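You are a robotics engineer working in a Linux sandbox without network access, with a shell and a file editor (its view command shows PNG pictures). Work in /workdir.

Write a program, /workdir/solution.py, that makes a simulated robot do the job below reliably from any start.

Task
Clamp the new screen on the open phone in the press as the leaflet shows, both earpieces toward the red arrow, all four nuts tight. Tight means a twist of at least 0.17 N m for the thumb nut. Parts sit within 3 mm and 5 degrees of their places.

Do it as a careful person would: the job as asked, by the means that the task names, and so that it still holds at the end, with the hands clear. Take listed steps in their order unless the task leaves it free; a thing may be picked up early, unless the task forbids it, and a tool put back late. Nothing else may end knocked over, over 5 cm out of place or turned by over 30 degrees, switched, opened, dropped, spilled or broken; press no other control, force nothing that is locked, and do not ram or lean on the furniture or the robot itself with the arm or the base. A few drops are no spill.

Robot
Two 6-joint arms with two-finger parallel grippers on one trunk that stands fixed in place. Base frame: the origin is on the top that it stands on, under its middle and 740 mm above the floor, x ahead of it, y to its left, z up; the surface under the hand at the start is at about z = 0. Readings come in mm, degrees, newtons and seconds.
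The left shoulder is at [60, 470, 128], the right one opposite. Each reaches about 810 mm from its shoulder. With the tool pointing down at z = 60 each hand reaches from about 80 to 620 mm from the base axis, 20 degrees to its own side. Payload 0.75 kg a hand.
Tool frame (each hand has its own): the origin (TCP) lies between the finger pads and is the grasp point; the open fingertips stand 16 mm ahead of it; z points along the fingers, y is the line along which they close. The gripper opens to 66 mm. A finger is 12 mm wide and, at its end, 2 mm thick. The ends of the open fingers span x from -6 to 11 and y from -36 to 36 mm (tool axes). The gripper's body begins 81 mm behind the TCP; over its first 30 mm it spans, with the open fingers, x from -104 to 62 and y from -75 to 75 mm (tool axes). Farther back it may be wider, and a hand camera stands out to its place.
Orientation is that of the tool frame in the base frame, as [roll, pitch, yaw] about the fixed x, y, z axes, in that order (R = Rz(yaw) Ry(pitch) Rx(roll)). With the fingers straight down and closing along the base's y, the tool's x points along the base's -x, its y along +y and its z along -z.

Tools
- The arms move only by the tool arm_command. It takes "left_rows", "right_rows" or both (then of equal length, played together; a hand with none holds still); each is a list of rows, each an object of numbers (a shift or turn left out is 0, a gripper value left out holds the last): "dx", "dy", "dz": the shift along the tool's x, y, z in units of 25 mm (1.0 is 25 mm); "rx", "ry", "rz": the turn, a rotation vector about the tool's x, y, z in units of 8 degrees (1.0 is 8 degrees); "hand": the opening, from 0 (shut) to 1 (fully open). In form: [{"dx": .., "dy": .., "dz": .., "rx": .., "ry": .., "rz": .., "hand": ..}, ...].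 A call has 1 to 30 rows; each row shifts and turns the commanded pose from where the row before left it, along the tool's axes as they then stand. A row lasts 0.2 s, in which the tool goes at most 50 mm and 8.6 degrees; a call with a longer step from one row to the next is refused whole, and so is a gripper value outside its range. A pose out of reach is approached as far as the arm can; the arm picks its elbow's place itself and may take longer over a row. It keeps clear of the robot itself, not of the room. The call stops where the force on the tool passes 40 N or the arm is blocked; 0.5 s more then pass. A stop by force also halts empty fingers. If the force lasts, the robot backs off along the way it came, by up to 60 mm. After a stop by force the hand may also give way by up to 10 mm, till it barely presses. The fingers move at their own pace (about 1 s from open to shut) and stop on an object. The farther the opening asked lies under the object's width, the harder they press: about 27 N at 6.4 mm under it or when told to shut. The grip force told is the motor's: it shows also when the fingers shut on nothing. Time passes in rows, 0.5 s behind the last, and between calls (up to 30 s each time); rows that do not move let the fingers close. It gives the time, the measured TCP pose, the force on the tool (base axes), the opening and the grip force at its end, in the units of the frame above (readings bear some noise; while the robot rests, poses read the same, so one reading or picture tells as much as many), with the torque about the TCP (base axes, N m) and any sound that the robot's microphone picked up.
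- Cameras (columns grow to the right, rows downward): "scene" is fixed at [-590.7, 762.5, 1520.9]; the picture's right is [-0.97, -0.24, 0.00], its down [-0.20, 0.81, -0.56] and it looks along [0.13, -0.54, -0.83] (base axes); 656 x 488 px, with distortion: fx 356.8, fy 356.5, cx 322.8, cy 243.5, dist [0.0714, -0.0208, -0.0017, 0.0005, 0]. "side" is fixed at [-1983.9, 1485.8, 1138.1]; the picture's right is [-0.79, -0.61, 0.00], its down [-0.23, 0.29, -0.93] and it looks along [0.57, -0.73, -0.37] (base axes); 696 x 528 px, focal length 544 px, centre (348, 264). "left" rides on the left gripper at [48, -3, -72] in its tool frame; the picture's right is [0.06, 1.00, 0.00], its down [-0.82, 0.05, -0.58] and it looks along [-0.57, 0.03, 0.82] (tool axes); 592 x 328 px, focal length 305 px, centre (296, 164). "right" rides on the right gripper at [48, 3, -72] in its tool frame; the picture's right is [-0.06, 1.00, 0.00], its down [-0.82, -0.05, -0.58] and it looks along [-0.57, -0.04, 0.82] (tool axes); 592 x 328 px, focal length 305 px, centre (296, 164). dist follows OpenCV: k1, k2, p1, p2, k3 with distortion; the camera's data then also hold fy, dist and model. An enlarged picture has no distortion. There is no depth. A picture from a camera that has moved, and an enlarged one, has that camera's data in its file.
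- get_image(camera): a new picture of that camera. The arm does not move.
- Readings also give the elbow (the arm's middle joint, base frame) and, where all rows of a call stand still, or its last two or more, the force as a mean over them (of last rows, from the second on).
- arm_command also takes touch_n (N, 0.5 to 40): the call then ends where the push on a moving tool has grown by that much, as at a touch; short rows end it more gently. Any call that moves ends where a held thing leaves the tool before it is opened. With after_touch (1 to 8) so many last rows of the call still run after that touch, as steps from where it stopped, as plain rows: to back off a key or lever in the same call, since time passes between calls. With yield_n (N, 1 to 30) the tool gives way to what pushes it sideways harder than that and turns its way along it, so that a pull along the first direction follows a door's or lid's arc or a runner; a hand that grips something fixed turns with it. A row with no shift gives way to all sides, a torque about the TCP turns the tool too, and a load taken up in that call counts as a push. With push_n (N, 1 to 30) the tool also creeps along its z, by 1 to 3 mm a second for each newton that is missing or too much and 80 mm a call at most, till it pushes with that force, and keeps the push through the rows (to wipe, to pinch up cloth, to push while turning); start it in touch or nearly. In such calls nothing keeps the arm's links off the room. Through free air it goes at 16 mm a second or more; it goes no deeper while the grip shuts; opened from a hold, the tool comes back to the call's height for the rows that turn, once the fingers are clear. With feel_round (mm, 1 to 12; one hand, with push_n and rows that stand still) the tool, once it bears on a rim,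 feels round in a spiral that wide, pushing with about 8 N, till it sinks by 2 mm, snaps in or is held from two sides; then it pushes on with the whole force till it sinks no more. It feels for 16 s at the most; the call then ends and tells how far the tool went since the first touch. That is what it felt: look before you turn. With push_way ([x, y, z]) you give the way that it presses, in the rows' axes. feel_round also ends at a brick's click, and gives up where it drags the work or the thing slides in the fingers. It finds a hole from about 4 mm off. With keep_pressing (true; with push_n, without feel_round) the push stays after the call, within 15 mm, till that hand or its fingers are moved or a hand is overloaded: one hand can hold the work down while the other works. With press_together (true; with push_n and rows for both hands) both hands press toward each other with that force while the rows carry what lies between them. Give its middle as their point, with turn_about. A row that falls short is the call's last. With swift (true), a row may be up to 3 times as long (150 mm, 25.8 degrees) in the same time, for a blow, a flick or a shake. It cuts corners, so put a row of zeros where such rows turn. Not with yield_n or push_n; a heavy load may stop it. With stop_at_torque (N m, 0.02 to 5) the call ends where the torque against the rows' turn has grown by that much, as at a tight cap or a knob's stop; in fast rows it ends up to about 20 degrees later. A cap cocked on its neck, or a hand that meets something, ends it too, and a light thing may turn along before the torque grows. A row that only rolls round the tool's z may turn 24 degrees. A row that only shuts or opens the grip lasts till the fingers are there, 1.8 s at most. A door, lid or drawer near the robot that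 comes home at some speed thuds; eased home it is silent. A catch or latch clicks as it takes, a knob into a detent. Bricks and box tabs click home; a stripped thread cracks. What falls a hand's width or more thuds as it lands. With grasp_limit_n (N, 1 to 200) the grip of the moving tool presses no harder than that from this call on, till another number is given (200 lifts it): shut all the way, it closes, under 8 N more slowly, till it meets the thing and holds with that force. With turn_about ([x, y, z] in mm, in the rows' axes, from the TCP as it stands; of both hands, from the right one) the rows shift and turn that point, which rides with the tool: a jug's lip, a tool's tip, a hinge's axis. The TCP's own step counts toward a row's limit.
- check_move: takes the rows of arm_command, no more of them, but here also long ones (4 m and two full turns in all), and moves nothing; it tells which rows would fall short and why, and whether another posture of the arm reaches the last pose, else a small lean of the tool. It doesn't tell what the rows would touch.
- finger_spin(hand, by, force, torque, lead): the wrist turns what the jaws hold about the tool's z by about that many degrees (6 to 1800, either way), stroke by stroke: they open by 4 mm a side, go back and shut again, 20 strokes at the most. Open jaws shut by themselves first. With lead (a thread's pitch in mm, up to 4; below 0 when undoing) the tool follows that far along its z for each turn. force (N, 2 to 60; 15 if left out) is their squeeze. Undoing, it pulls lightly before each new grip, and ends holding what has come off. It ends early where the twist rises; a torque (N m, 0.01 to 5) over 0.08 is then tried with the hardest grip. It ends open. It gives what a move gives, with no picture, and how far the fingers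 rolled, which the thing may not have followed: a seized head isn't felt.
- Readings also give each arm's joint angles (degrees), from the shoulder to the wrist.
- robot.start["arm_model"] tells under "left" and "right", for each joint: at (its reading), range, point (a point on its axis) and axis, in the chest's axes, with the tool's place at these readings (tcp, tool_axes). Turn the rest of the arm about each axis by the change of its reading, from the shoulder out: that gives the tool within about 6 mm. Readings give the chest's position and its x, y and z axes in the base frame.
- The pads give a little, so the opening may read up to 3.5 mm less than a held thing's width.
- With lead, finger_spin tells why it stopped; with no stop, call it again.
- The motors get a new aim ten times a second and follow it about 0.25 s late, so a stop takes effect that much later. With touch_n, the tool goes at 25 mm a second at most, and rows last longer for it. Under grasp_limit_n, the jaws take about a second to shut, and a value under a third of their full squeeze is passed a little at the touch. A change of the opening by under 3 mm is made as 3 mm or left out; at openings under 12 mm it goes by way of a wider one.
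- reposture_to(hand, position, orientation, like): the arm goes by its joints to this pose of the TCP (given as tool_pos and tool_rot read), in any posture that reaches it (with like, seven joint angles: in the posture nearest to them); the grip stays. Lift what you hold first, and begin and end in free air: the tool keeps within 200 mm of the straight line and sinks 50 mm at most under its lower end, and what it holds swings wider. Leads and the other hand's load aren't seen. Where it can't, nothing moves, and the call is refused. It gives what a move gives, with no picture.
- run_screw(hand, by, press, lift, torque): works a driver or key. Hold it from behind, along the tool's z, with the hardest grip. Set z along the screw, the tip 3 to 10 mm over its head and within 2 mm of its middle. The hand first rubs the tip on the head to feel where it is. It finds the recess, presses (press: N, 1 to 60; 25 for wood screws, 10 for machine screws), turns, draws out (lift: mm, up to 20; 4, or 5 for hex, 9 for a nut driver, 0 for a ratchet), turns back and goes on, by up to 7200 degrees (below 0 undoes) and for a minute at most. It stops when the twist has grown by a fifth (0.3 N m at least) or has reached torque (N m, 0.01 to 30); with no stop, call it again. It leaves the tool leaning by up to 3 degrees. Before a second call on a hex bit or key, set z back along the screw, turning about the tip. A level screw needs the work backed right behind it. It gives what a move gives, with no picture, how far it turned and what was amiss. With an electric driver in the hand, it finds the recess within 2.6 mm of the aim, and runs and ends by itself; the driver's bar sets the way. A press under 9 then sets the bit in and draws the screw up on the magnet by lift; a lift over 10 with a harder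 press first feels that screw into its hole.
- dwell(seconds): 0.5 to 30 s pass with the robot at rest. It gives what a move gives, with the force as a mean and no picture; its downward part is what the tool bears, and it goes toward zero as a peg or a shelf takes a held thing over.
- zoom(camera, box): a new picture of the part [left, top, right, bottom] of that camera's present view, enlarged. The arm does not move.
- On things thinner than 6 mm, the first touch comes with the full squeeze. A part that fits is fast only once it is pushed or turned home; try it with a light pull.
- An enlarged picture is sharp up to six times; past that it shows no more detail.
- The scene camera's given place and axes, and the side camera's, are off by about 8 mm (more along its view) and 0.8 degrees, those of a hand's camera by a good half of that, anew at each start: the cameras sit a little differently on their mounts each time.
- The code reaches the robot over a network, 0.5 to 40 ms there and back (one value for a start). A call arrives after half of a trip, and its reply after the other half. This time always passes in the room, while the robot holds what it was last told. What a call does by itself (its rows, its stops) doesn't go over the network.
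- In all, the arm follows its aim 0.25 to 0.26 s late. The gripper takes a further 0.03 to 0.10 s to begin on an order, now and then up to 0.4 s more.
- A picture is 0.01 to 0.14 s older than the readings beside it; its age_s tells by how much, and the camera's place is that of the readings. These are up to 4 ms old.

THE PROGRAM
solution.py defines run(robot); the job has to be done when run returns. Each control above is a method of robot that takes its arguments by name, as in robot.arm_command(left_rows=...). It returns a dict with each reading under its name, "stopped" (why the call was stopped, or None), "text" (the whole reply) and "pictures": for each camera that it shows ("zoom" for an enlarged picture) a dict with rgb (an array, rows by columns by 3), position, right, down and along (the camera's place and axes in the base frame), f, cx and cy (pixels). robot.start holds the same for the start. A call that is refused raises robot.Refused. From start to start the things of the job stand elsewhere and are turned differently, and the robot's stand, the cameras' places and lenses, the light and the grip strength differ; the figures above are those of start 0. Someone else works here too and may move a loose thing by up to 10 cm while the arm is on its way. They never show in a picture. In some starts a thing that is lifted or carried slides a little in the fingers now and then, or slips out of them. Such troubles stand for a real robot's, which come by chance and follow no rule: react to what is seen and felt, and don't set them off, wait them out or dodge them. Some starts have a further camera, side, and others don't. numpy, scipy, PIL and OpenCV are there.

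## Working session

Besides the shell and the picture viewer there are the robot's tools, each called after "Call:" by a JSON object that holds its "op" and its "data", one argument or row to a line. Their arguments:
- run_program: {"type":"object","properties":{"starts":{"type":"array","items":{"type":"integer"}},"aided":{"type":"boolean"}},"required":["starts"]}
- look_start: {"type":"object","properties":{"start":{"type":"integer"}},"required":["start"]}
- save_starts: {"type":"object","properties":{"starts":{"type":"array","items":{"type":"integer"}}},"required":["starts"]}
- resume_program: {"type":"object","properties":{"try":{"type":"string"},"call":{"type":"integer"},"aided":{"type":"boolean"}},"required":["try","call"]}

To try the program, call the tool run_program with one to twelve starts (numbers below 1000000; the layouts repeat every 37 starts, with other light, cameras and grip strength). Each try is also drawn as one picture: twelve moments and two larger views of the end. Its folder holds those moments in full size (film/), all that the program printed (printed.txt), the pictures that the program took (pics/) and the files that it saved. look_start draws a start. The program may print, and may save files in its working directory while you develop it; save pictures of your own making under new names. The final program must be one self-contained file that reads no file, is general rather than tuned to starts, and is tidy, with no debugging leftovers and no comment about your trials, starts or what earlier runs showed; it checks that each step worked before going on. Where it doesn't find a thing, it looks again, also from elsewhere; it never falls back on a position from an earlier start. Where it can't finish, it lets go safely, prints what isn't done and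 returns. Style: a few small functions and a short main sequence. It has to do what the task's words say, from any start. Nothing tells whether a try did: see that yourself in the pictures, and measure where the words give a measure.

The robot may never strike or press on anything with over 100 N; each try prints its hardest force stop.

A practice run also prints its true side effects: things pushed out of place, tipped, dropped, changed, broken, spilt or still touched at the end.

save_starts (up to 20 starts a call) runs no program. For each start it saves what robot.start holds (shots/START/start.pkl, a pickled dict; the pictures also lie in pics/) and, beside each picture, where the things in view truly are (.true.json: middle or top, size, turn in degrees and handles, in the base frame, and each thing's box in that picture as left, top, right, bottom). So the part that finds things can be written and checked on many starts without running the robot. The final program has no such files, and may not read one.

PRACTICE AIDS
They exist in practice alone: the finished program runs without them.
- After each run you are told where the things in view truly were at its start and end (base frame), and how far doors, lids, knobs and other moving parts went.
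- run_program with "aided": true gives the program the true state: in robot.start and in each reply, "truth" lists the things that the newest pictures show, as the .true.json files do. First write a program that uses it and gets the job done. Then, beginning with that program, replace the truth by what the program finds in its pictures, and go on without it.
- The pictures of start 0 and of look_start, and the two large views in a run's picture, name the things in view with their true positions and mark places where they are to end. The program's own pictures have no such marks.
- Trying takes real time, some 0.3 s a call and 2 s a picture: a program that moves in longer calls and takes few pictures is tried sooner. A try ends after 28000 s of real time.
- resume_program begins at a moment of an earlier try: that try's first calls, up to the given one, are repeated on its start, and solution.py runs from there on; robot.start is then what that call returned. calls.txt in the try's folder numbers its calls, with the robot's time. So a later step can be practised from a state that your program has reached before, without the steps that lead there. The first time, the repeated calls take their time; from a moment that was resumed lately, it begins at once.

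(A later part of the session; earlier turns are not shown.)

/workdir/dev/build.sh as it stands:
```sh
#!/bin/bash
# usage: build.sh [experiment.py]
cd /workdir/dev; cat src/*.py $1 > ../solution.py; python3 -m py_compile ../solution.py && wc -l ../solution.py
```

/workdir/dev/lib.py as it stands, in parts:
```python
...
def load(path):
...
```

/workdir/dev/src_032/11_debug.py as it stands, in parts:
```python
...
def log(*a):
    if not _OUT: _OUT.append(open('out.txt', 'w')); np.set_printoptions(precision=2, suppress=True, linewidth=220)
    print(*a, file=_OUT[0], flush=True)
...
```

```bash
cd /workdir/dev; cat src/11_debug.py; cat lib.py | head -40; ls ../runs/029_start6 ../runs/029_start6/pics | head -20; grep -n -i "truth\|TRUE" ../runs/029_start6/out.txt | head -5 | cut -c1-300; cat ../shots/6/pics/*scene*.true.json 2>/dev/null | head -c 1200
```

```text
import pickle, time
_OUT = []
def log(*a):
    if not _OUT: _OUT.append(open('out.txt', 'w')); np.set_printoptions(precision=2, suppress=True, linewidth=220)
    print(*a, file=_OUT[0], flush=True)
def tail(reply): return ' | '.join(l for l in reply['text'].split('\n') if not l.startswith(('left_', 'right_', 'chest', 'clock')))[:500]
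DATA, TRACE = [], []
def pack(v): return dict(side=v.arm.side, q=v.q, opening=v.opening, rgb=v.rgb.round().astype(np.uint8), f=v.f, cx=v.centre[0], cy=v.centre[1])
KEEP = {}
def names(things): return [(o.kind.name, o.kind.size, o.kind.radius, o.pose) for o in things]

def odd(arm, reply):
    lines = [l for l in reply['text'].split('\n') if l.strip() and not l.startswith(('left_', 'right_', 'chest', 'clock')) and 'joints allow' not in l]
    if lines and not reply['stopped']: log('TEXT', ' | '.join(lines)[:200], reply['clock'])
    force = norm(reply[arm.side + '_contact_force'])
    if force > 30: log('FORCE %.0f' % force, arm.q.round(), reply['clock'])
import glob,pickle,os,sys,time
_d=os.path.dirname(os.path.abspath(__file__))
for _f in sorted(glob.glob(_d+'/src/*.py')): exec(compile(open(_f).read(),_f,'exec'))
np.set_printoptions(precision=2,suppress=True,linewidth=200)
def draw(view,shape,frame,scale=2,im=None,col=(0,255,0),gamma=.7):
    if im is None: im=cv2.resize(((view.rgb[...,::-1]/255)**gamma*255).astype(np.uint8),None,fx=scale,fy=scale,interpolation=cv2.INTER_CUBIC)
    if shape is None: return im
    p,uv,n,t=outline_in(view,shape,frame)
    if len(p):
        s,ok=find_edges(view,uv,n,t,2)
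        for a,b,c in zip(uv,s,ok): cv2.circle(im,tuple((a*scale-.5).round().astype(int).tolist()),1,col if c and abs(b)<.9 else (0,0,255),-1)
    return im
def sheet(ims,cols,path):
    h=max(i.shape[0] for i in ims);w=max(i.shape[1] for i in ims)
    ims=[cv2.copyMakeBorder(i,0,h-i.shape[0],0,w-i.shape[1],0) for i in ims]
    ims=ims+[np.zeros_like(ims[0])]*(-len(ims)%cols)
    cv2.imwrite(path,np.vstack([np.hstack(ims[i:i+cols]) for i in range(0,len(ims),cols)]))
def rd(r,h):
    t=np.eye(4);t[:3,3]=r[h+'_tool_pos'];t[:3,:3]=Rotation.from_euler('xyz',r[h+'_tool_rot'],degrees=True).as_matrix();return t
class FakeRobot:
    def __init__(s,start): s.start=start
def load(path):
    D=pickle.load(open(path,'rb'));r=FakeRobot(D['start']);A={}
    for s in('left','right'):
        a=A[s]=Arm(r,s)
        if 'cal' in D: a.offsets,a.mount,b=D['cal'][s];a.base=pose(b) if len(b)==3 else b
    def un(p,at=None):
        if p is None:return None
        a=A[p['side']];a.q=p['q'];a.opening=p['opening'];v=View(a,p)
        return v if at is None else View(a,p,FINEST_SCALE*norm(at-v.pose[:3,3])/p['f'])
    return D,A,un
../runs/029_start6:
calls.txt
film
film.png
log.pkl
out.txt
pics
printed.txt
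solution.py

../runs/029_start6/pics:
000_left.json
000_left.png
000_right.json
000_right.png
000_scene.json
000_scene.png
000_side.json
000_side.png
024_right.json
2:sightings [4, 8] [True, True]
5:sightings [8, 9] [True, True]
8:sightings [8, 9] [True, True]
27:   candidate bed [299. 270.  22.] 0 1.14 0.6 True
28:   candidate bed [213. 270.  22.] 0 1.11 0.6 True
{"time_s": 0.0, "things": [{"name": "press bed", "centre": [258.0, 274.0, 18.0], "size": [122.0, 58.0, 8.0], "yaw": 0.0, "tilt": 0, "foot_top_z": [14.0, 22.0], "box": [199, 388, 312, 446]}, {"name": "open phone", "centre": [180.0, 164.0, 18.0], "size": [122.0, 58.0, 8.0], "yaw": -90.0, "tilt": 0, "foot_top_z": [14.0, 22.0], "box": [251, 334, 320, 386]}, {"name": "new screen", "centre": [258.0, 164.0, 15.0], "size": [122.0, 58.0, 3.0], "yaw": -90.0, "tilt": 0, "foot_top_z": [14.0, 17.0], "box": [197, 347, 264, 401]}, {"name": "press pad", "centre": [336.0, 164.0, 18.0], "size": [122.0, 58.0, 8.0], "yaw": -90.0, "tilt": 0, "foot_top_z": [14.0, 22.0], "box": [138, 356, 203, 418]}, {"name": "pressure plate", "centre": [185.0, -240.0, 4.0], "size": [122.0, 58.0, 8.0], "yaw": 118.0, "tilt": 0, "foot_top_z": [0.0, 8.0], "box": [176, 261, 237, 282]}, {"name": "guide pin", "centre": [348.0, -224.0, 26.0], "size": [10.0, 10.0, 44.0], "yaw": 90.0, "tilt": 0, "foot_top_z": [4.0, 48.0], "box": [115, 266, 122, 286]}, {"name": "guide pin", "centre": [348.0, -262.0, 26.0], "size": [10.0, 10.0, 44.0], "yaw": 90.0, "tilt": 0, "foot_top_z": [4.0, 48.0], "box": [113, 260, 118, 278]}, {"name": "guide p
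```

```bash
cd /workdir/runs; ls 029_start6/pics | grep -c true; ls 034_start80/pics | grep -c true; cat ../dev/res.py ../dev/mkres.py | head -60; cd ../dev; cat > m1.py <<'E'
from lib import *
run=sys.argv[1]
D,A,un=load('../runs/%s/log.pkl'%run)
print(D.keys())
for i,d in enumerate(D['data']):
    print(i,d[0],d[1],np.round(d[3][:3,3],1) if hasattr(d[3],'shape') else '')
E
python3 m1.py 034_start80 | sed -n 1,110p | cut -c1-100
```

```text
0
0

STATE={'start': {'stopped': None, 'clock': 0.0, 'left_tool_pos': [297.7, 192.5, 304.8], 'left_tool_rot': [179.5, -0.4, 179.9], 'left_contact_force': [0.8, -0.8, 0.8], 'left_ft_torque': [0.01, -0.02, 0.01], 'left_opening': 66.0, 'left_finger_force': 0.0, 'left_joint angles': [49.4, 3.7, 0.0, 70.6, 0.0, 106.4, 49.3], 'left_elbow': [110.9, 410.0, 423.9], 'right_tool_pos': [289.3, -22.8, 238.4], 'right_tool_rot': [-179.2, -0.4, -179.9], 'right_contact_force': [0.5, -1.3, 0.2], 'right_ft_torque': [-0.01, -0.04, -0.01], 'right_opening': 66.0, 'right_finger_force': 0.1, 'right_joint angles': [62.8, 35.6, 0.0, 34.7, 0.1, 110.5, 62.7], 'right_elbow': [162.0, -272.0, 337.1], 'chest position': [-0.1, -0.0, 128.2], 'chest axes': [[1.0, 0.0, 0.0], [0.0, 1.0, 0.0], [0.0, 0.0, 1.0]], 'pictures': {'scene': {'position': [394.9, 882.9, 593.0], 'right': [-0.9051, 0.4252, 0.0], 'down': [0.2059, 0.4384, -0.8749], 'along': [-0.372, -0.7919, -0.4843], 'f': 575.0, 'cx': 322.8, 'cy': 243.5, 'fy': 574.5, 'dist': [0.0714, -0.0208, -0.0017, 0.0005, 0.0], 'model': 'radial', 'age_s': 0.036}, 'right': {'position': [242.5, -19.0, 310.4], 'right': [0.0586, 0.9982, -0.0134], 'down': [0.82, -0.0405, 0.5708], 'along': [0.5692, -0.0445, -0.8209], 'f': 305.3, 'cx': 296.0, 'cy': 164.0, 'age_s': 0.021}, 'left': {'position': [249.3, 188.6, 377.4], 'right': [-0.0589,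 0.9982, 0.0093], 'down': [0.8201, 0.0431, 0.5706], 'along': [0.5692, 0.0412, -0.8212], 'f': 305.3, 'cx': 296.0, 'cy': 164.0, 'age_s': 0.04}, 'side': {'position': [-1524.7, 1365.7, 680.9], 'right': [-0.8757, -0.4829, 0.0], 'down': [-0.1199, 0.2174, -0.9687], 'along': [0.4678, -0.8483, -0.2482], 'f': 480.1, 'cx': 348.0, 'cy': 264.0, 'age_s': 0.022}}, 'arm_model': {'left': {'at': [49.41, 3.72, 0.0, 70.59, 0.01, 106.36, 49.31], 'range': [[-175.0, 175.0], [-104.0, 70.0], [0.0, 0.0], [2.0, 178.0], [-175.0, 175.0], [-105.0, 126.0], [-175.0, 175.0]], 'point': [[60.0, 470.0, -48.0], [60.0, 470.0, 0.0], [60.0, 470.0, 0.0], [111.3, 410.1, 295.5], [236.6, 263.9, 349.6], [299.3, 190.7, 376.6], [298.4, 191.7, 271.9]], 'axis': [[0.0, 0.0, -1.0], [0.7594, 0.6506, 0.0], [0.0, 0.0, 0.0], [0.7594, 0.6506, 0.0], [-0.6264, 0.7311, -0.2703], [0.7594, 0.6506, -0.0002], [0.0079, -0.0089, 0.9999]], 'slides': [False, False, False, False, False, False, False], 'tcp': [297.8, 192.5, 176.9], 'tool_axes': [[-1.0, 0.001, 0.0071], [0.0011, 1.0, 0.0088], [-0.0071, 0.0089, -0.9999]]}, 'right': {'at': [62.83, 35.62, 0.0, 34.73, 0.06, 110.54, 62.73], 'range': [[-175.0, 175.0], [-104.0, 70.0], [0.0, 0.0], [2.0, 178.0], [-175.0, 175.0], [-105.0, 126.0], [-175.0, 175.0]], 'point': [[60.0, -470.0, -48.0], [60.0, -470.0, 0.0], [60.0, -470.0, 0.0], [161.9, -271.5, 209.2], [247.9, -103.9, 276.5], [290.9, -20.2, 310.1], [290.1, -21.5, 205.4]], 'axis': [[0.0, 0.0, 1.0], [-0.8896, 0.4567, 0.0], [0.0, 0.0, 0.0], [-0.8896, 0.4567, 0.0], [0.4301, 0.8378, 0.3362], [-0.8898, 0.4564, 0.001], [-0.0079, -0.0133, -0.9999]], 'slides': [False, False, False, False, False, False, False], 'tcp': [289.4, -22.8, 110.4], 'tool_axes': [[-1.0, -0.0012, 0.0072], [-0.0013, 0.9999, -0.0133], [-0.0071, -0.0133, -0.9999]]}}}, 'cal': {'right':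 [[-0.4064612157754767, 0.12837219794955765, 0.18341649784118777, 0.8540097959972409, -0.2296633929670102, 2.1010739733747945], [[-0.06053217271284068, -0.8229355272730575, -0.5649008532640718, 48.14931148954536], [0.998156209676361, -0.05244304634475222, -0.03055990796128343, -2.8172656917662664], [-0.004476287656382625, -0.5657091521638092, 0.8245926982498216, -70.86983087972487], [0.0, 0.0, 0.0, 1.0]], [[0.9999962926411838, -1.1178835981699823e-06, -0.0027229951594260164, 0.3718009890838516], [-1.1178835981699823e-06, 0.9999996629234447, -0.0008210674438436664, 0.3279921566160624], [0.0027229951594260164, 0.0008210674438436664, 0.9999959555646285, 1.1588994124620484], [0.0, 0.0, 0.0, 1.0]]], 'left': [[-0.14311369370742164, 0.32230995672287915, -0.6079853632343463, 0.7277383408375536, 0.7496500524372454, -2.982812393363199], [[0.05955051877138748, -0.821402692632603, -0.5672313040109543, 48.70112105893013], [0.9981556179567977, 0.0422847747399981, 0.04355869794278322, 2.6085201897326344], [-0.01179398386219366, -0.5687790558389932, 0.822405792527972, -73.9129521760871], [0.0, 0.0, 0.0, 1.0]], [[0.9999996068298455, -8.59935944911519e-07, -0.000886757810796188, 0.09109680672749221], [-8.59935944911519e-07, 0.9999981191608244, -0.0019395035638534658, 0.02674318496684691], [0.000886757810796188, 0.0019395035638534658, 0.9999977259906698, -1.1335005511475345], [0.0, 0.0, 0.0, 1.0]]]}, 'press': [[0.000741299476816095, -0.9999997252375051, 0.0, 218.61843485714246], [0.9999997252375051, 0.000741299476816095, 0.0, -5.370529668018977], [0.0, 0.0, 1.0, 18.0], [0.0, 0.0, 0.0, 1.0]], 'fixtures': [['press', [[0.000741299476816095, -0.9999997252375051, 0.0, 218.61843485714246], [0.9999997252375051, 0.000741299476816095, 0.0, -5.370529668018977], [0.0, 0.0, 1.0, 18.0], [0.0, 0.0, 0.0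, 1.0]]], ['stud', [[0.000741299476816095, -0.9999997252375051, 0.0, 185.84683563931435], [0.9999997252375051, 0.000741299476816095, 0.0, 32.95377443141704], [0.0, 0.0, 1.0, 70.4], [0.0, 0.0, 0.0, 1.0]]], ['stud', [[0.000741299476816095, -0.9999997252375051, 0.0, 251.44681761489468], [0.9999997252375051, 0.000741299476816095, 0.0, 32.9051451857379], [0.0, 0.0, 1.0, 70.4], [0.0, 0.0, 0.0, 1.0]]], ['stud', [[0.000741299476816095, -0.9999997252375051, 0.0, 185.79005209939024], [0.9999997252375051, 0.000741299476816095, 0.0, -43.64620452177585], [0.0, 0.0, 1.0, 70.4], [0.0, 0.0, 0.0, 1.0]]], ['stud', [[0.000741299476816095, -0.9999997252375051, 0.0, 251.39003407497057], [0.9999997252375051, 0.000741299476816095, 0.0, -43.69483376745499], [0.0, 0.0, 1.0, 70.4], [0.0, 0.0, 0.0, 1.0]]], ['leaflet', [[0.004868965176353794, 0.5877782849910373, -0.8090074047072167, 484.6458554632623], [-0.9999881465188031, 0.002861905924586381, -0.003939075572690033, 27.468266400781047], [0.0, 0.8090169943749473, 0.5877852522924731, 142.67878707749136], [0.0, 0.0, 0.0, 1.0]]], ['tray', [[0.0011841004084726325, -0.9999992989528655, 0.0, 258.2533896631328], [0.9999992989528655, 0.0011841004084726325, 0.0, 249.8876221386136], [0.0, 0.0, 1.0, 6.0], [0.0, 0.0, 0.0, 1.0]]], ['rack', [[0.0009206842728152745, -0.9999995761701451, 0.0, 328.75026569236195], [0.9999995761701451, 0.0009206842728152745, 0.0, -230.65852550722516], [0.0, 0.0, 1.0, 14.0], [0.0, 0.0, 0.0, 1.0]]]], 'stock': [['guide pin', [[0.0009175692486259666, -0.9999992093148905, 0.0008599048015086319, 348.5456626619613], [0.9999995640869755, 0.0009174202226728898, -0.00017368360184777425, -173.4809437087657], [0.0001728945704642653, 0.0008600637933969819, 0.9999996151987953, 47.752690760686576], [0.0, 0.0, 0.0, 1.0]], False], ['guide pin', [[0.0009134488536263293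, -0.9999991079695252, -0.0009745108240009975, 348.516953188108], [0.9999973837384096, 0.0009154901290049439, -0.0020962810307656892, -287.7430758124417], [0.002097171315859106, -0.0009725934289213208, 0.9999973279636771, 47.63699600052609], [0.0, 0.0, 0.0, 1.0]], False], ['guide pin', [[0.0009136469862796519, -0.9999989127198701, 0.0011575008692596225, 348.52471866604805], [0.9999970978906322, 0.0009110637680275192, -0.002230285435435088, -249.68381708977773], [0.0022292284533866214, 0.0011595352036321608, 0.9999968430043236, 47.78092530482467], [0.0, 0.0, 0.0, 1.0]], False], ['guide pin', [[0.000929567427905776, -0.9999834323190402, 0.005680756272597346, 348.08955088828617], [0.9999927880588366, 0.0009086275499349445, -0.0036875772927654877, -211.6760266204457], [0.003682354506507618, 0.005684143155056578, 0.9999770651279364, 48.40838869427831], [0.0, 0.0, 0.0, 1.0]], False], ['bed', [[0.9999853550746068, -0.005404491280403584, 0.0002847987227731324, 234.00833106382822], [0.005405215918999643, 0.9999819902966911, -0.002608203047575586, 332.82289023505837], [-0.0002706975830044623, 0.0026097042492265834, 0.9999965580773518, 22.38240157745227], [0.0, 0.0, 0.0, 1.0]], False], ['phone', [[0.002112516766124764, -0.9999944198558004, 0.0025879586886006106, 180.19127303155338], [0.9999976327896226, 0.0021111604588086217, -0.0005267035869760512, 214.72089610384617], [0.0005212370518416488, 0.002589065232516223, 0.9999965125204976, 21.19665394027172], [0.0, 0.0, 0.0, 1.0]], False], ['screen', [[0.01305797046072493, -0.9999144155118979, -0.0008068822380390744, 261.4523884894026], [0.99991358696393, 0.013059177173854936, -0.0015088063059289962, 215.5456485568683], [0.001519214393618612, -0.0007871105647213998, 0.9999985362212211, 17.22685412654742], [0.0, 0.0, 0.0, 1.0]], False],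 ['pad', [[0.0012130026638218904, -0.9999991781446744, 0.00041513192214901216, 336.36824939782286], [0.999998926241046, 0.0012126607948242526, -0.0008227822016610333, 214.5377921336503], [0.0008222781112464346, 0.00041612951339972996, 0.9999995753473776, 22.346244101795815], [0.0, 0.0, 0.0, 1.0]], False], ['clamp bar', [[0.9999802520704559, -0.006273013479949051, 0.00038048782960047555, 303.55857695433593], [0.006272957604881111, 0.9999803138753183, 0.00014786719280515285, 122.12389494861618], [-0.0003814079121633272, -0.00014547748870997746, 0.999999916682149, 9.689372131172261], [0.0, 0.0, 0.0, 1.0]], False], ['clamp bar', [[0.9865482176122916, -0.16346717637690233, -0.0010471739936995736, 226.3572205259952], [0.1634671785055171, 0.986548769434442, -8.413580567089807e-05, -383.9097245391818], [0.0010468416574532648, -8.817454903248451e-05, 0.9999994481737443, 9.988084007357847], [0.0, 0.0, 0.0, 1.0]], False], ['pressure plate', [[0.7300295250594722, -0.6834135244756769, 0.001687336710607615, 124.02232083551911], [0.6834145523983611, 0.7300305113638379, -4.5254847852262076e-05, -175.66826145714867], [-0.0012008795066175313, 0.001186187837909343, 0.9999985754223971, 8.078845963635542], [0.0, 0.0, 0.0, 1.0]], False], ['thumb nut', [[0.9999999707449508, 8.26072199537003e-05, -0.00022734586978978533, 299.83470887679994], [-8.265534533140658e-05, 0.9999999741793523, -0.00021168228230564973, -107.40187958024568], [0.00022732837743471586, 0.00021170106746425468, 0.9999999517522322, 13.545784130085705], [0.0, 0.0, 0.0, 1.0]], False], ['thumb nut', [[0.9999868656989681, 0.005124536205671407, -8.693808382961503e-05, 251.48878073601924], [-0.005124599479699909, 0.9999865924548346, -0.000743902373404667, -296.408337203884], [8.312476355732399e-05, 0.0007443381256261092, 0.9999997195254748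, 14.570407946549274], [0.0, 0.0, 0.0, 1.0]], False], ['thumb nut', [[0.9999401470733428, -0.010940462826412431, 9.243422237053428e-05, 300.93063124132686], [0.010940457579174173, 0.9999401497736924, 5.708348181583656e-05, -19.393209514448273], [-9.305320987222505e-05, -5.606879251373971e-05, 0.9999999940986953, 13.617035306709058], [0.0, 0.0, 0.0, 1.0]], False], ['thumb nut', [[0.9999988255954022, -0.0015297669982177967, 9.284798083085885e-05, 65.30128825270789], [0.0015297692206560954, 0.9999988296174921, -2.3870016443495715e-05, -78.28539297394654], [-9.281135659980785e-05, 2.4012024393738192e-05, 0.9999999954047373, 13.970335273835275], [0.0, 0.0, 0.0, 1.0]], False]]}

KN={k.name:k for k in PARTS+[PRESS,STUD,RACK,TRAY,LEAFLET]}
def resumed(robot,done=0):
    """done: how many of the leaflet's steps count as seated"""
    class R:
        start=STATE['start'];Refused=robot.Refused
        def __getattr__(s,n):return getattr(robot,n)
    for p in R.start['pictures'].values():p['rgb']=np.zeros((328,592,3),np.uint8)
    b=Bench(R());now=robot.dwell(seconds=.5);press=b.press=np.array(STATE['press']);b.surveys=1
    for a in b.arms:
        a.offsets,a.mount,a.base=map(np.array,STATE['cal'][a.side]);a.read(now);a.sync()
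    b.fixtures+=[Thing(KN[n],np.array(p)) for n,p in STATE['fixtures']];b.studs=[stud_frame(b,t.pose) for t in b.fixtures if t.kind is STUD]
    steps=assembly(press,b.studs)[:done];kinds=[s[0] for s in steps]
    b.things=[Thing(KN[n],np.array(p)) for n,p,_ in STATE['stock'] if KN[n] not in kinds]
    for k,places,_ in steps:
        for p in places: t=Thing(k,p);t.seated=True;b.things.append(t)
    b.dump=lambda:pickle.dump(dict(start=STATE['start'],data=DATA,press=press,fixtures=names(b.fixtures),cal={a.side:(a.offsets,a.mount,a.base) for a in b.arms}),open('log.pkl','wb'))
    return b
def run(robot):
    b=resumed(robot,DONE)
    try: experiment(b)
    except Exception:
        import traceback;log(traceback.format_exc());print(traceback.format_exc()[-500:])
    b.dump()
DONE=8
FLATS=np.array([flat(yaw=22.5+45*k) for k in range(8)])
def regrip(arm, nut, low):
    for _ in range(4):
        tools = nut.pose @ FLATS @ grip_of(NUT, 0, NUT.bite)
        rolls = arm.joints_for(tools)[:, 5]
        first = np.where(rolls > low, rolls, np.inf).argmin()
        arm.set_fingers(NUT_OPENING)
        arm.roll(rolls[first] - arm.q[5])
        arm.hover(tools[first], 1.1)
        arm.set_fingers(0)
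        check_grip(arm, NUT)
        log('  regrip',arm.opening,'q6 %.0f'%arm.q[5])
        if arm.opening<23: return
        nut.pose=nut.pose@flat(yaw=30)
def truth(b,tag):
    T=b.robot.get_image(camera='scene')['truth']
    o=' '.join('%s%s'%(t['name'][-4:],np.array(t['centre'][:2]).astype(int).tolist()) for t in T if t['name'] in('pressure plate',) or 'screen' in t['name'][-6:] or 'pad' in t['name'])
    n=sorted((int(t['centre'][0]),int(t['centre'][1]),int(t['centre'][2]),int(t['yaw'])) for t in T if t['name']=='thumb nut')
    log('TRUTH',tag,o,n,max(a.reply['clock'] for a in b.arms))
def approach(b,nut):
    move=b.plan(nut,nut.pose[None],4,b.arms,True);arm=move.arm
    log('SCREW',arm.side,nut.pose[:3,3].round(1))
    b.travel(arm,arm.leaned(raised(nut.pose@move.grip,22)),NUT_OPENING);z=nut.pose[2,3]
    try: look_at_nut(b,arm,nut)
    except Trouble as e: log('TROUBLE',e)
    arm.glide(raised(nut.pose@move.grip,12),5)
    return arm,*roll_range(b,arm,nut),z

def stepping(arm,nut,size,count,tag,stop=9):
    tq=[];q=arm.q[5]
    for i in range(count):
        arm.roll(size);tq.append(arm.reply[arm.side+'_ft_torque'][2])
        if abs(tq[-1])>stop:break
dict_keys(['sv', 'cv', 'press', 'cal', 'start', 'data', 'fixtures'])Traceback (most recent call last):
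  File "/workdir/dev/m1.py", line 6, in <module>
    print(i,d[0],d[1],np.round(d[3][:3,3],1) if hasattr(d[3],'shape') else '')
                                                        ~^^^
IndexError: tuple index out of range
```

```bash
cd /workdir/dev; ls; cat src/70_handling.py; cat src/80_job.py
```

```text
__pycache__
a1.py
a10.py
a11.py
a12.py
a13.py
a14.py
a15.py
a16.py
a17.py
a2.py
a3.py
a4.py
a5.py
a6.py
a7.py
a8.py
a9.py
b1.py
b10.py
b11.py
b12.py
b2.py
b3.py
b4.py
b5.py
b6.py
b7.py
b8.py
b9.py
build.sh
c1.py
c2.py
c3.py
c4.py
c5.py
c6.py
cmp.py
d1.py
d10.py
d11.py
d12.py
d13.py
d14.py
d15.py
d16.py
d2.py
d3.py
d4.py
d5.py
d6.py
d7.py
d8.py
d9.py
e1.py
e2.py
e3.py
e4.py
e40.py
e41.py
e42.py
e5.py
e6.py
e7.py
e8.py
e9.py
ed.py
f1.py
f2.py
f3.py
f4.py
f5.py
final.py
g1.py
g2.py
g3.py
h1.py
h2.py
h3.py
h4.py
h5.py
h6.py
h7.py
kin.py
l1.py
l2.py
l3.py
l4.py
l5.py
lib.py
m1.py
mk.py
mkres.py
mock.py
n1.py
nl.sh
pl.py
q1.py
q2.py
q3.py
q4.py
res.py
sight014.pkl
src
src_019
src_029
src_032
src_pre_tidy
strip.py
t9.py
top.py
v0.py
v1.py
x0.py
x1.py
x10.py
x11.py
x2.py
x3.py
x4.py
x5.py
x6.py
x7.py
x8.py
x9.py


# ---------------------------------------------------------------- taking things up and setting them down

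PADS = flat(PAD_MIDDLE, 0, 10)  # a held thing pivots about this point of the tool
NUDGES = [(0, 0), (0, 0), (.8, 0), (-.8, 0), (0, .8), (0, -.8), (1.2, 1.2), (-1.2, -1.2)]


def refit(bench, thing, views, shift, tilt, others=()):
    """Correct a thing's pose by these views; False if they do not show it there.  others: further guesses."""
    doubt = (shift, shift, shift, tilt, tilt, 10 if thing.kind is NUT else tilt)
    fit = examine(bench, thing, [thing.pose, *others], views, doubt)
    log('  refit', thing.kind.name, twist(inv(thing.pose) @ fit.pose).round(1), 'z', fit.pose[2, 3].round(1), 'lean', round(lean_of(fit.pose)), round(fit.match, 2), round(fit.worst, 2), int(fit.count))
    DATA.append(('refit', thing.kind.name, thing.pose, fit.pose, doubt, [pack(view) for view in views], names(views[0].blockers), fit.merit))
    rivals = [other for other in bench.things if other is not thing]
    least = .37 if thing.kind is NUT and apart(fit.pose, bench.press) < 140 else .55  # black nuts on the dark press
    if fit.merit > least and fit.worst > least - .13 and not overlaps(Thing(thing.kind, fit.pose), rivals, 4):
        thing.pose = fit.pose
    return thing.pose is fit.pose


def identify(bench, thing, view):
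    """Find out just how a thing lies that is known only roughly; False if it is not there."""
    kind, middle = thing.kind, pose(thing.middle)
    if kind is not NUT:
        return refit(bench, thing, [view], 4, 3) or refit(bench, thing, [view], 6, 10)
    flipped = middle @ kind.lying(180)
    if refit(bench, thing, [view], 3.5, 3, [middle @ kind.lying(), flipped]) and thing_matches(thing, view):
        return True
    return refit(bench, thing, [view], 4, 12, [raised(middle, 4) @ kind.lying(roll, yaw)
                                               for roll in (30, 60, 90, 120, 150) for yaw in range(0, 360, 30)])


def thing_matches(thing, view):
    return Fit(thing.kind.shape, thing.pose, [view], [.1] * 6, [2], False).match > .78


def look_over(bench, arm, thing, tool):
    """Look closely at a thing and its neighbours, from near a pose of the tool; returns the view."""
    vantages = bench.vantages(arm, thing.middle)
    if not len(vantages):
        raise Trouble('the %s cannot be looked at' % thing.kind.name)
    nearness = abs(arm.joints_for(vantages) - arm.joints_for(tool)) @ [1, 1, 1, 1, 1, .5]
    for vantage_point in vantages[np.argsort(nearness)[[0, min(5, len(vantages) - 1)]]]:
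        view = view_from(bench, arm, vantage_point, thing)
        if identify(bench, thing, view):
            for other in bench.things:
                if other is not thing and not other.seated and other.kind is NUT and thing.distance(other.middle) < 35:
                    identify(bench, other, view)
            if thing.kind is NUT and 45 < lean_of(thing.pose) < 135:
                find_collar(bench, arm, thing, view, vantages)
            return view
    bench.ghosts.append(thing)
    raise Trouble('the %s is not where it was' % thing.kind.name)


def view_from(bench, arm, tool, thing):
    bench.travel(arm, tool, FULL_OPENING)
    return arm.close_up(thing.points(30))


def find_collar(bench, arm, nut, view, vantages):
    """Settle which end of a nut on its side has the collar, by looking at it from both ends."""
    sides = ((vantages @ arm.mount)[:, :3, 3] - nut.middle) @ nut.pose[:3, 2]
    views = [view_from(bench, arm, vantages[index], nut) for index in (sides.argmin(), sides.argmax())]
    refit(bench, nut, views + [view], 2, 4, [nut.pose @ pose((0, 0, -NUT_HEAD_HEIGHT), (180, 0, 0))])


def check_grip(arm, kind):
    if not -4.5 < arm.opening - kind.size[1] < 2.5:
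        raise Trouble('the fingers do not hold the %s' % kind.name)


def refit_hold(bench, arm, slide):
    """Correct where the load sits in the fingers, having slid that far at most; returns how far it has pivoted."""
    kind, shape = arm.load.kind, arm.load.kind.shape
    check_grip(arm, kind)
    if kind in (BED, PAD):
        shape = slab_shape(RED if kind is BED else GREEN, arm.opening + .4)
    held = Thing(kind, arm.tool @ arm.hold)
    view = arm.close_up(held.points(6))
    block([view], held, bench.obstacles(), 20)
    for wide in (1, 3):
        doubt = np.array([slide * wide, .6, 1.5 * wide, 1, 5 * wide, 8 if kind is NUT else 1.5])
        fit = Fit(placed(shape, inv(PADS) @ arm.hold), view.tool @ PADS, [view], doubt)
        change = inv(view.tool @ PADS) @ fit.pose
        log('  hold', twist(change).round(1), round(fit.match, 2), int(fit.count), 'opening', arm.opening)
        DATA.append(('hold', kind.name, held.pose, fit.pose @ inv(PADS) @ arm.hold, None, [pack(view)], names(view.blockers), fit.merit))
        if fit.match > .55 + .05 * wide and fit.count > 13:
            arm.hold = PADS @ change @ inv(PADS) @ arm.hold
            return twist(change)[4]
    return 0


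def pick_up(bench, thing, move, view):
    arm, kind = move.arm, thing.kind
    bench.travel(arm, arm.leaned(raised(thing.pose @ move.grip, 32)), move.opening)
    near = arm.close_up(thing.points(8))
    if not (refit(bench, thing, [view, near], 1.5, 1.5) or refit(bench, thing, [near], 1.5, 1)):
        raise Trouble('the %s is no longer where it was' % kind.name)
    tool = thing.pose @ move.grip
    arm.hover(raised(tool, min(thing.points()[:, 2].max() - apply(tool, TIP * UP)[2] + 4, 24)), .9)
    if not arm.sink(tool, 9):
        raise Trouble('the fingers do not get down beside the %s' % kind.name)
    arm.set_fingers(0)
    log('  shut', arm.opening, arm.tool[:3, 3] - tool[:3, 3], arm.reply[arm.side + '_finger_force'])
    check_grip(arm, kind)
    slip = twist(inv(arm.tool) @ tool) * [1, 0, 1, 0, 1, 0]
    arm.load, arm.hold = thing, pose(slip[:3], slip[3:]) @ inv(move.grip)
    arm.rise(15)


def lower_into(bench, arm, target, gates=()):
    """Bring the load down to its place.  gates: how high above that its underside enters something narrow."""
    kind, top, between_pins = arm.load.kind, max([*gates, 2]), len(gates) > 1
    foot = -kind.size[2] * UP
    bench.travel(arm, arm.leaned(raised(target @ inv(arm.hold), top + 13)))
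    for nudge in NUDGES:
        refit_hold(bench, arm, 2.5)
        goal = pose(arm.shift * between_pins + [*nudge, 0]) @ target @ inv(arm.hold)
        if not arm.reaches(goal, WORK_ELBOW - 8):
            break
        arm.hover(raised(goal, top + 3.5), .45 if gates else 1.5, apply(arm.hold, foot))
        for gate in gates:
            sunk, pivot = arm.sink(raised(goal, max(gate - 5, 0))), refit_hold(bench, arm, .8)
            log('  gate', gate, sunk, apply(inv(target) @ arm.tool @ arm.hold, foot) - foot, arm.shift)
            if not sunk or abs(pivot) > 3:
                break
        else:
            arm.sink(raised(goal, -2))
            if arm.tool[2, 3] < goal[2, 3] + 3.5 or not gates:
                return
        if between_pins and abs(pivot) > 3 and gate != top:
            arm.shift = arm.shift - np.sign(pivot) * .7 * unit(arm.tool[:3, 0] * [1, 1, 0])
        arm.rise(goal[2, 3] + top + 9 - arm.tool[2, 3])
    raise Trouble('the %s does not go into its place' % kind.name)


def set_down(bench, arm, target):
    """Bring the load down to where it can wait, which for an upright pin is a hole."""
    lower_into(bench, arm, target, [PIN_DEPTH] if arm.load.kind is PIN and lean_of(target) < 15 else [])


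def let_go(arm):
    """Open the fingers and draw the hand clear."""
    if arm.load:
        arm.load.pose, arm.load = arm.tool @ arm.hold, None
    arm.set_fingers(arm.opening + 10)
    arm.glide(arm.leaned(raised(arm.tool, 14), WORK_ELBOW), 3)
    arm.glide(arm.leaned(raised(arm.tool, 38)), 15, FULL_OPENING)


def put_aside(bench, thing, goal=None):
    """Move a thing to a free place, from where it is easy to take to its goal; False if it cannot be gripped."""
    if goal is None:
        goal = next((stud for stud in bench.studs if thing.kind is NUT and bench.vacant(stud)), bench.press)
    move = bench.plan_aside(thing, bench.arms, goal)
    if not move:
        return False
    log('ASIDE', thing.kind.name, move.arm.side, thing.middle.round(), round(lean_of(thing.pose)), move.arm.reply['clock'])
    view = look_over(bench, move.arm, thing, thing.pose @ move.grip)
    move = bench.plan_aside(thing, [move.arm], goal)
    if move and not riders(bench, thing):
        log('  grip', twist(move.grip @ DOWN).round(), move.opening, 'to', twist(move.target).round())
        pick_up(bench, thing, move, view)
        set_down(bench, move.arm, move.target)
        let_go(move.arm)
    return True


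def push_out(bench, thing):
    """Push a thing that the fingers cannot get round out into the open; False if they find no room for that."""
    arm = bench.nearest(thing.pose)
    push = bench.plan_push(thing, arm)
    if push:
        look_over(bench, arm, thing, push[0])
        push = bench.plan_push(thing, arm)
    if not push:
        return False
    tool, shift = push
    log('PUSH', thing.kind.name, thing.middle.round(), twist(tool @ DOWN).round(), shift.round(), arm.reply['clock'])
    bench.travel(arm, raised(tool, 32), 0)
    arm.hover(raised(tool, 16), 1.5)
    if arm.sink(tool, 9):
        arm.glide(pose(shift) @ tool, 4)
    let_go(arm)
    take_stock(bench, look_around(bench))
    return True


def neighbours(bench, thing, within):
    """The loose things near a thing, nearest first."""
    gaps = {other: thing.distance(other.points()).min() for other in bench.things
            if other is not thing and not other.seated}
    return sorted((other for other in gaps if gaps[other] < within), key=gaps.get)


def riders(bench, thing):
    """The things that lie on a thing or lean on it."""
    return [other for other in neighbours(bench, thing, 3.5)
            if apply(inv(thing.pose), other.middle)[2] > 1 and other.middle[2] > thing.middle[2] + 3]


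# ---------------------------------------------------------------- the job

def assembly(press, holes, studs):
    """The leaflet's steps: each kind of part with its places and its gates (see lower_into)."""
    steps, height = [(PIN, holes[:2], [PIN_DEPTH]), (PIN, holes[2:], [PIN_DEPTH])], 0
    for kind in (BED, PHONE, SCREEN, PAD, PLATE):
        steps.append((kind, [press @ flat(z=height + kind.size[2])], [STUD_HEIGHT - height, PIN_HEIGHT - height]))
        height += kind.size[2]
    steps.append((BAR, [press @ flat(x, 0, height + BAR.size[2], 90) for x, _ in STUDS[::2]], [STUD_HEIGHT - height]))
    steps.append((NUT, [stud @ flat(z=NUT_SET) for stud in studs], [NUT.size[2] - NUT_SET]))
    return steps


def sits_at(thing, place):
    """Whether a thing is seen to sit in a place; if so, it counts as seated there."""
    kind = thing.kind
    errors = [twist(inv(place @ turn) @ thing.pose) for turn in kind.turns]
    x, y, z, *tilt, yaw = min(errors, key=lambda error: abs(error[5]))
    log('  sits', kind.name, np.round([x, y, z, *tilt, yaw], 1))
    if kind in (PIN, NUT):
        thing.seated = np.hypot(x, y) < 3 and -9 < z < 3 and norm(tilt) < 7
    else:
        thing.seated = np.hypot(x, y) < 4 and abs(z) < 3.2 and norm([*tilt, yaw]) < 2.8
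    if thing.seated:
        thing.pose = on_axis(place, thing.pose) if kind is NUT else place
    return thing.seated


def make_way(bench, thing):
    """Move what keeps a thing from being carried to its place: what lies on it, itself, or its neighbours."""
    others = riders(bench, thing) or [thing] + neighbours(bench, thing, 25)
    if not (any(put_aside(bench, other) for other in others) or push_out(bench, others[0])):
        raise Trouble('the %s cannot be gripped' % others[0].kind.name)


def put_in(bench, thing, move, view, places, gates):
    """Carry a thing to one of these places, and see that it sits there."""
    arm, kind = move.arm, thing.kind
    log('  grip', twist(move.grip @ DOWN).round(), move.opening, arm.joints_for(thing.pose @ move.grip).round(), arm.joints_for(move.target @ move.grip).round())
    pick_up(bench, thing, move, view)
    lower_into(bench, arm, move.target, gates)
    place = nearest_of(places, move.target)
    if kind is NUT:
        start_nut(bench, arm, place)
    else:
        let_go(arm)
        thing.pose = move.target
        if not (refit(bench, thing, [arm.close_up(thing.points(10))], 1.3, 1.5) and sits_at(thing, place)):
            raise Trouble('the %s does not sit in its place' % kind.name)
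    log('DONE', kind.name, arm.reply['clock'])


def install(bench, kind, places, gates):
    """Do the next thing toward filling these places; True once they are all filled."""
    free = np.array([place for place in places if bench.vacant(place, kind)])
    if not len(free):
        return True
    things = sorted(bench.loose(kind), key=lambda thing: (lean_of(thing.pose) > 15, apart(thing.pose, bench.press)))
    if not things:
        raise Trouble('a %s is not to be seen' % kind.name)
    plan = functools.partial(bench.plan, targets=free, lift=gates[0] + 3.5, upright=kind is NUT)
    moves = ((thing, plan(thing, arms=bench.arms)) for thing in things if not riders(bench, thing))
    thing, move = next((pair for pair in moves if pair[1]), (things[0], None))
    if not move:
        return make_way(bench, thing)
    if kind in (PIN, BAR) and bench.far_over(move) and not thing.handed_over:
        thing.handed_over = True
        if put_aside(bench, thing, move.target):
            return False
    log('PICK', kind.name, move.arm.side, move.arm.reply['clock'])
    view = look_over(bench, move.arm, thing, thing.pose @ move.grip)
    if not sits_at(thing, nearest_of(free, thing.pose)) and not riders(bench, thing):
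        move = plan(thing, arms=[move.arm])
        if move:
            put_in(bench, thing, move, view, free, gates)


def clamp(bench, *step):
    """Do the next thing toward four tight nuts; True once they are tight."""
    nuts = [thing for thing in bench.things if thing.kind is NUT and thing.seated]
    high = [nut for nut in nuts if height_of(bench, nut) > NUT_NEAR + 1]
    if high:
        return spin(bench, high[0], (height_of(bench, high[0]) - NUT_NEAR) * 360 / THREAD_PITCH)
    return install(bench, *step) and tighten_nuts(bench, nuts)


def free_hands(bench):
    """Put back what a hand still holds, and take the hands clear."""
    for arm in bench.arms:
        arm.bias, arm.shift = np.zeros(6), np.zeros(3)
        thing, arm.load = arm.load, None
        arm.read(bench.robot.dwell(seconds=1))
        arm.sync()
        if thing and abs(arm.opening - thing.kind.size[1]) < 4.5:
            arm.load = thing
            with contextlib.suppress(Trouble):
                set_down(bench, arm, thing.pose)
        elif thing:
            thing.pose = arm.tool @ arm.hold
        if apart(arm.tool, arm.home) > 30 or arm.opening < 60:
            let_go(arm)
            bench.cross(arm, arm.home, FULL_OPENING)


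def persist(bench, step, *details):
    """Repeat a step until it is done; after any trouble, free the hands and take stock anew."""
    troubles = []
    for _ in range(60):
        try:
            if troubles and troubles[-1]:
                free_hands(bench)
                if bench.press is not None:
                    take_stock(bench, look_around(bench))
                troubles.append(None)
            if step(bench, *details):
                return
        except (Trouble, bench.robot.Refused) as trouble:
            log('TROUBLE', trouble, max(arm.reply['clock'] for arm in bench.arms))
            troubles.append(trouble)
            if sum(map(bool, troubles)) > 10:
                raise
    raise Trouble('a step does not come to an end')


def run(robot):
    bench = Bench(robot)
    try:
        free_hands(bench)
        persist(bench, get_bearings)
        *stack, nuts = assembly(bench.press, bench.holes, bench.studs)
        for step in stack:
            persist(bench, install, *step)
        persist(bench, clamp, *nuts)
        log('FINISHED')
    except (Trouble, robot.Refused) as trouble:
        seated = [thing.kind for thing in bench.things if thing.seated]
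        left = [kind.name for kind in PARTS if seated.count(kind) < kind.count]
        print('Not done: %s, as %s.' % (', '.join(left + ['tightening the nuts']), trouble))
    except Exception:  #D
        import traceback; log(traceback.format_exc()); print(traceback.format_exc()[-600:])  #D
    pickle.dump(dict(KEEP, start={k: (v if k != 'pictures' else {c: {x: y for x, y in p.items() if x != 'rgb'} for c, p in v.items()}) for k, v in robot.start.items()}, data=DATA, fixtures=names(bench.fixtures)), open('log.pkl', 'wb'))  #D
    with contextlib.suppress(Trouble, robot.Refused):
        free_hands(bench)
```

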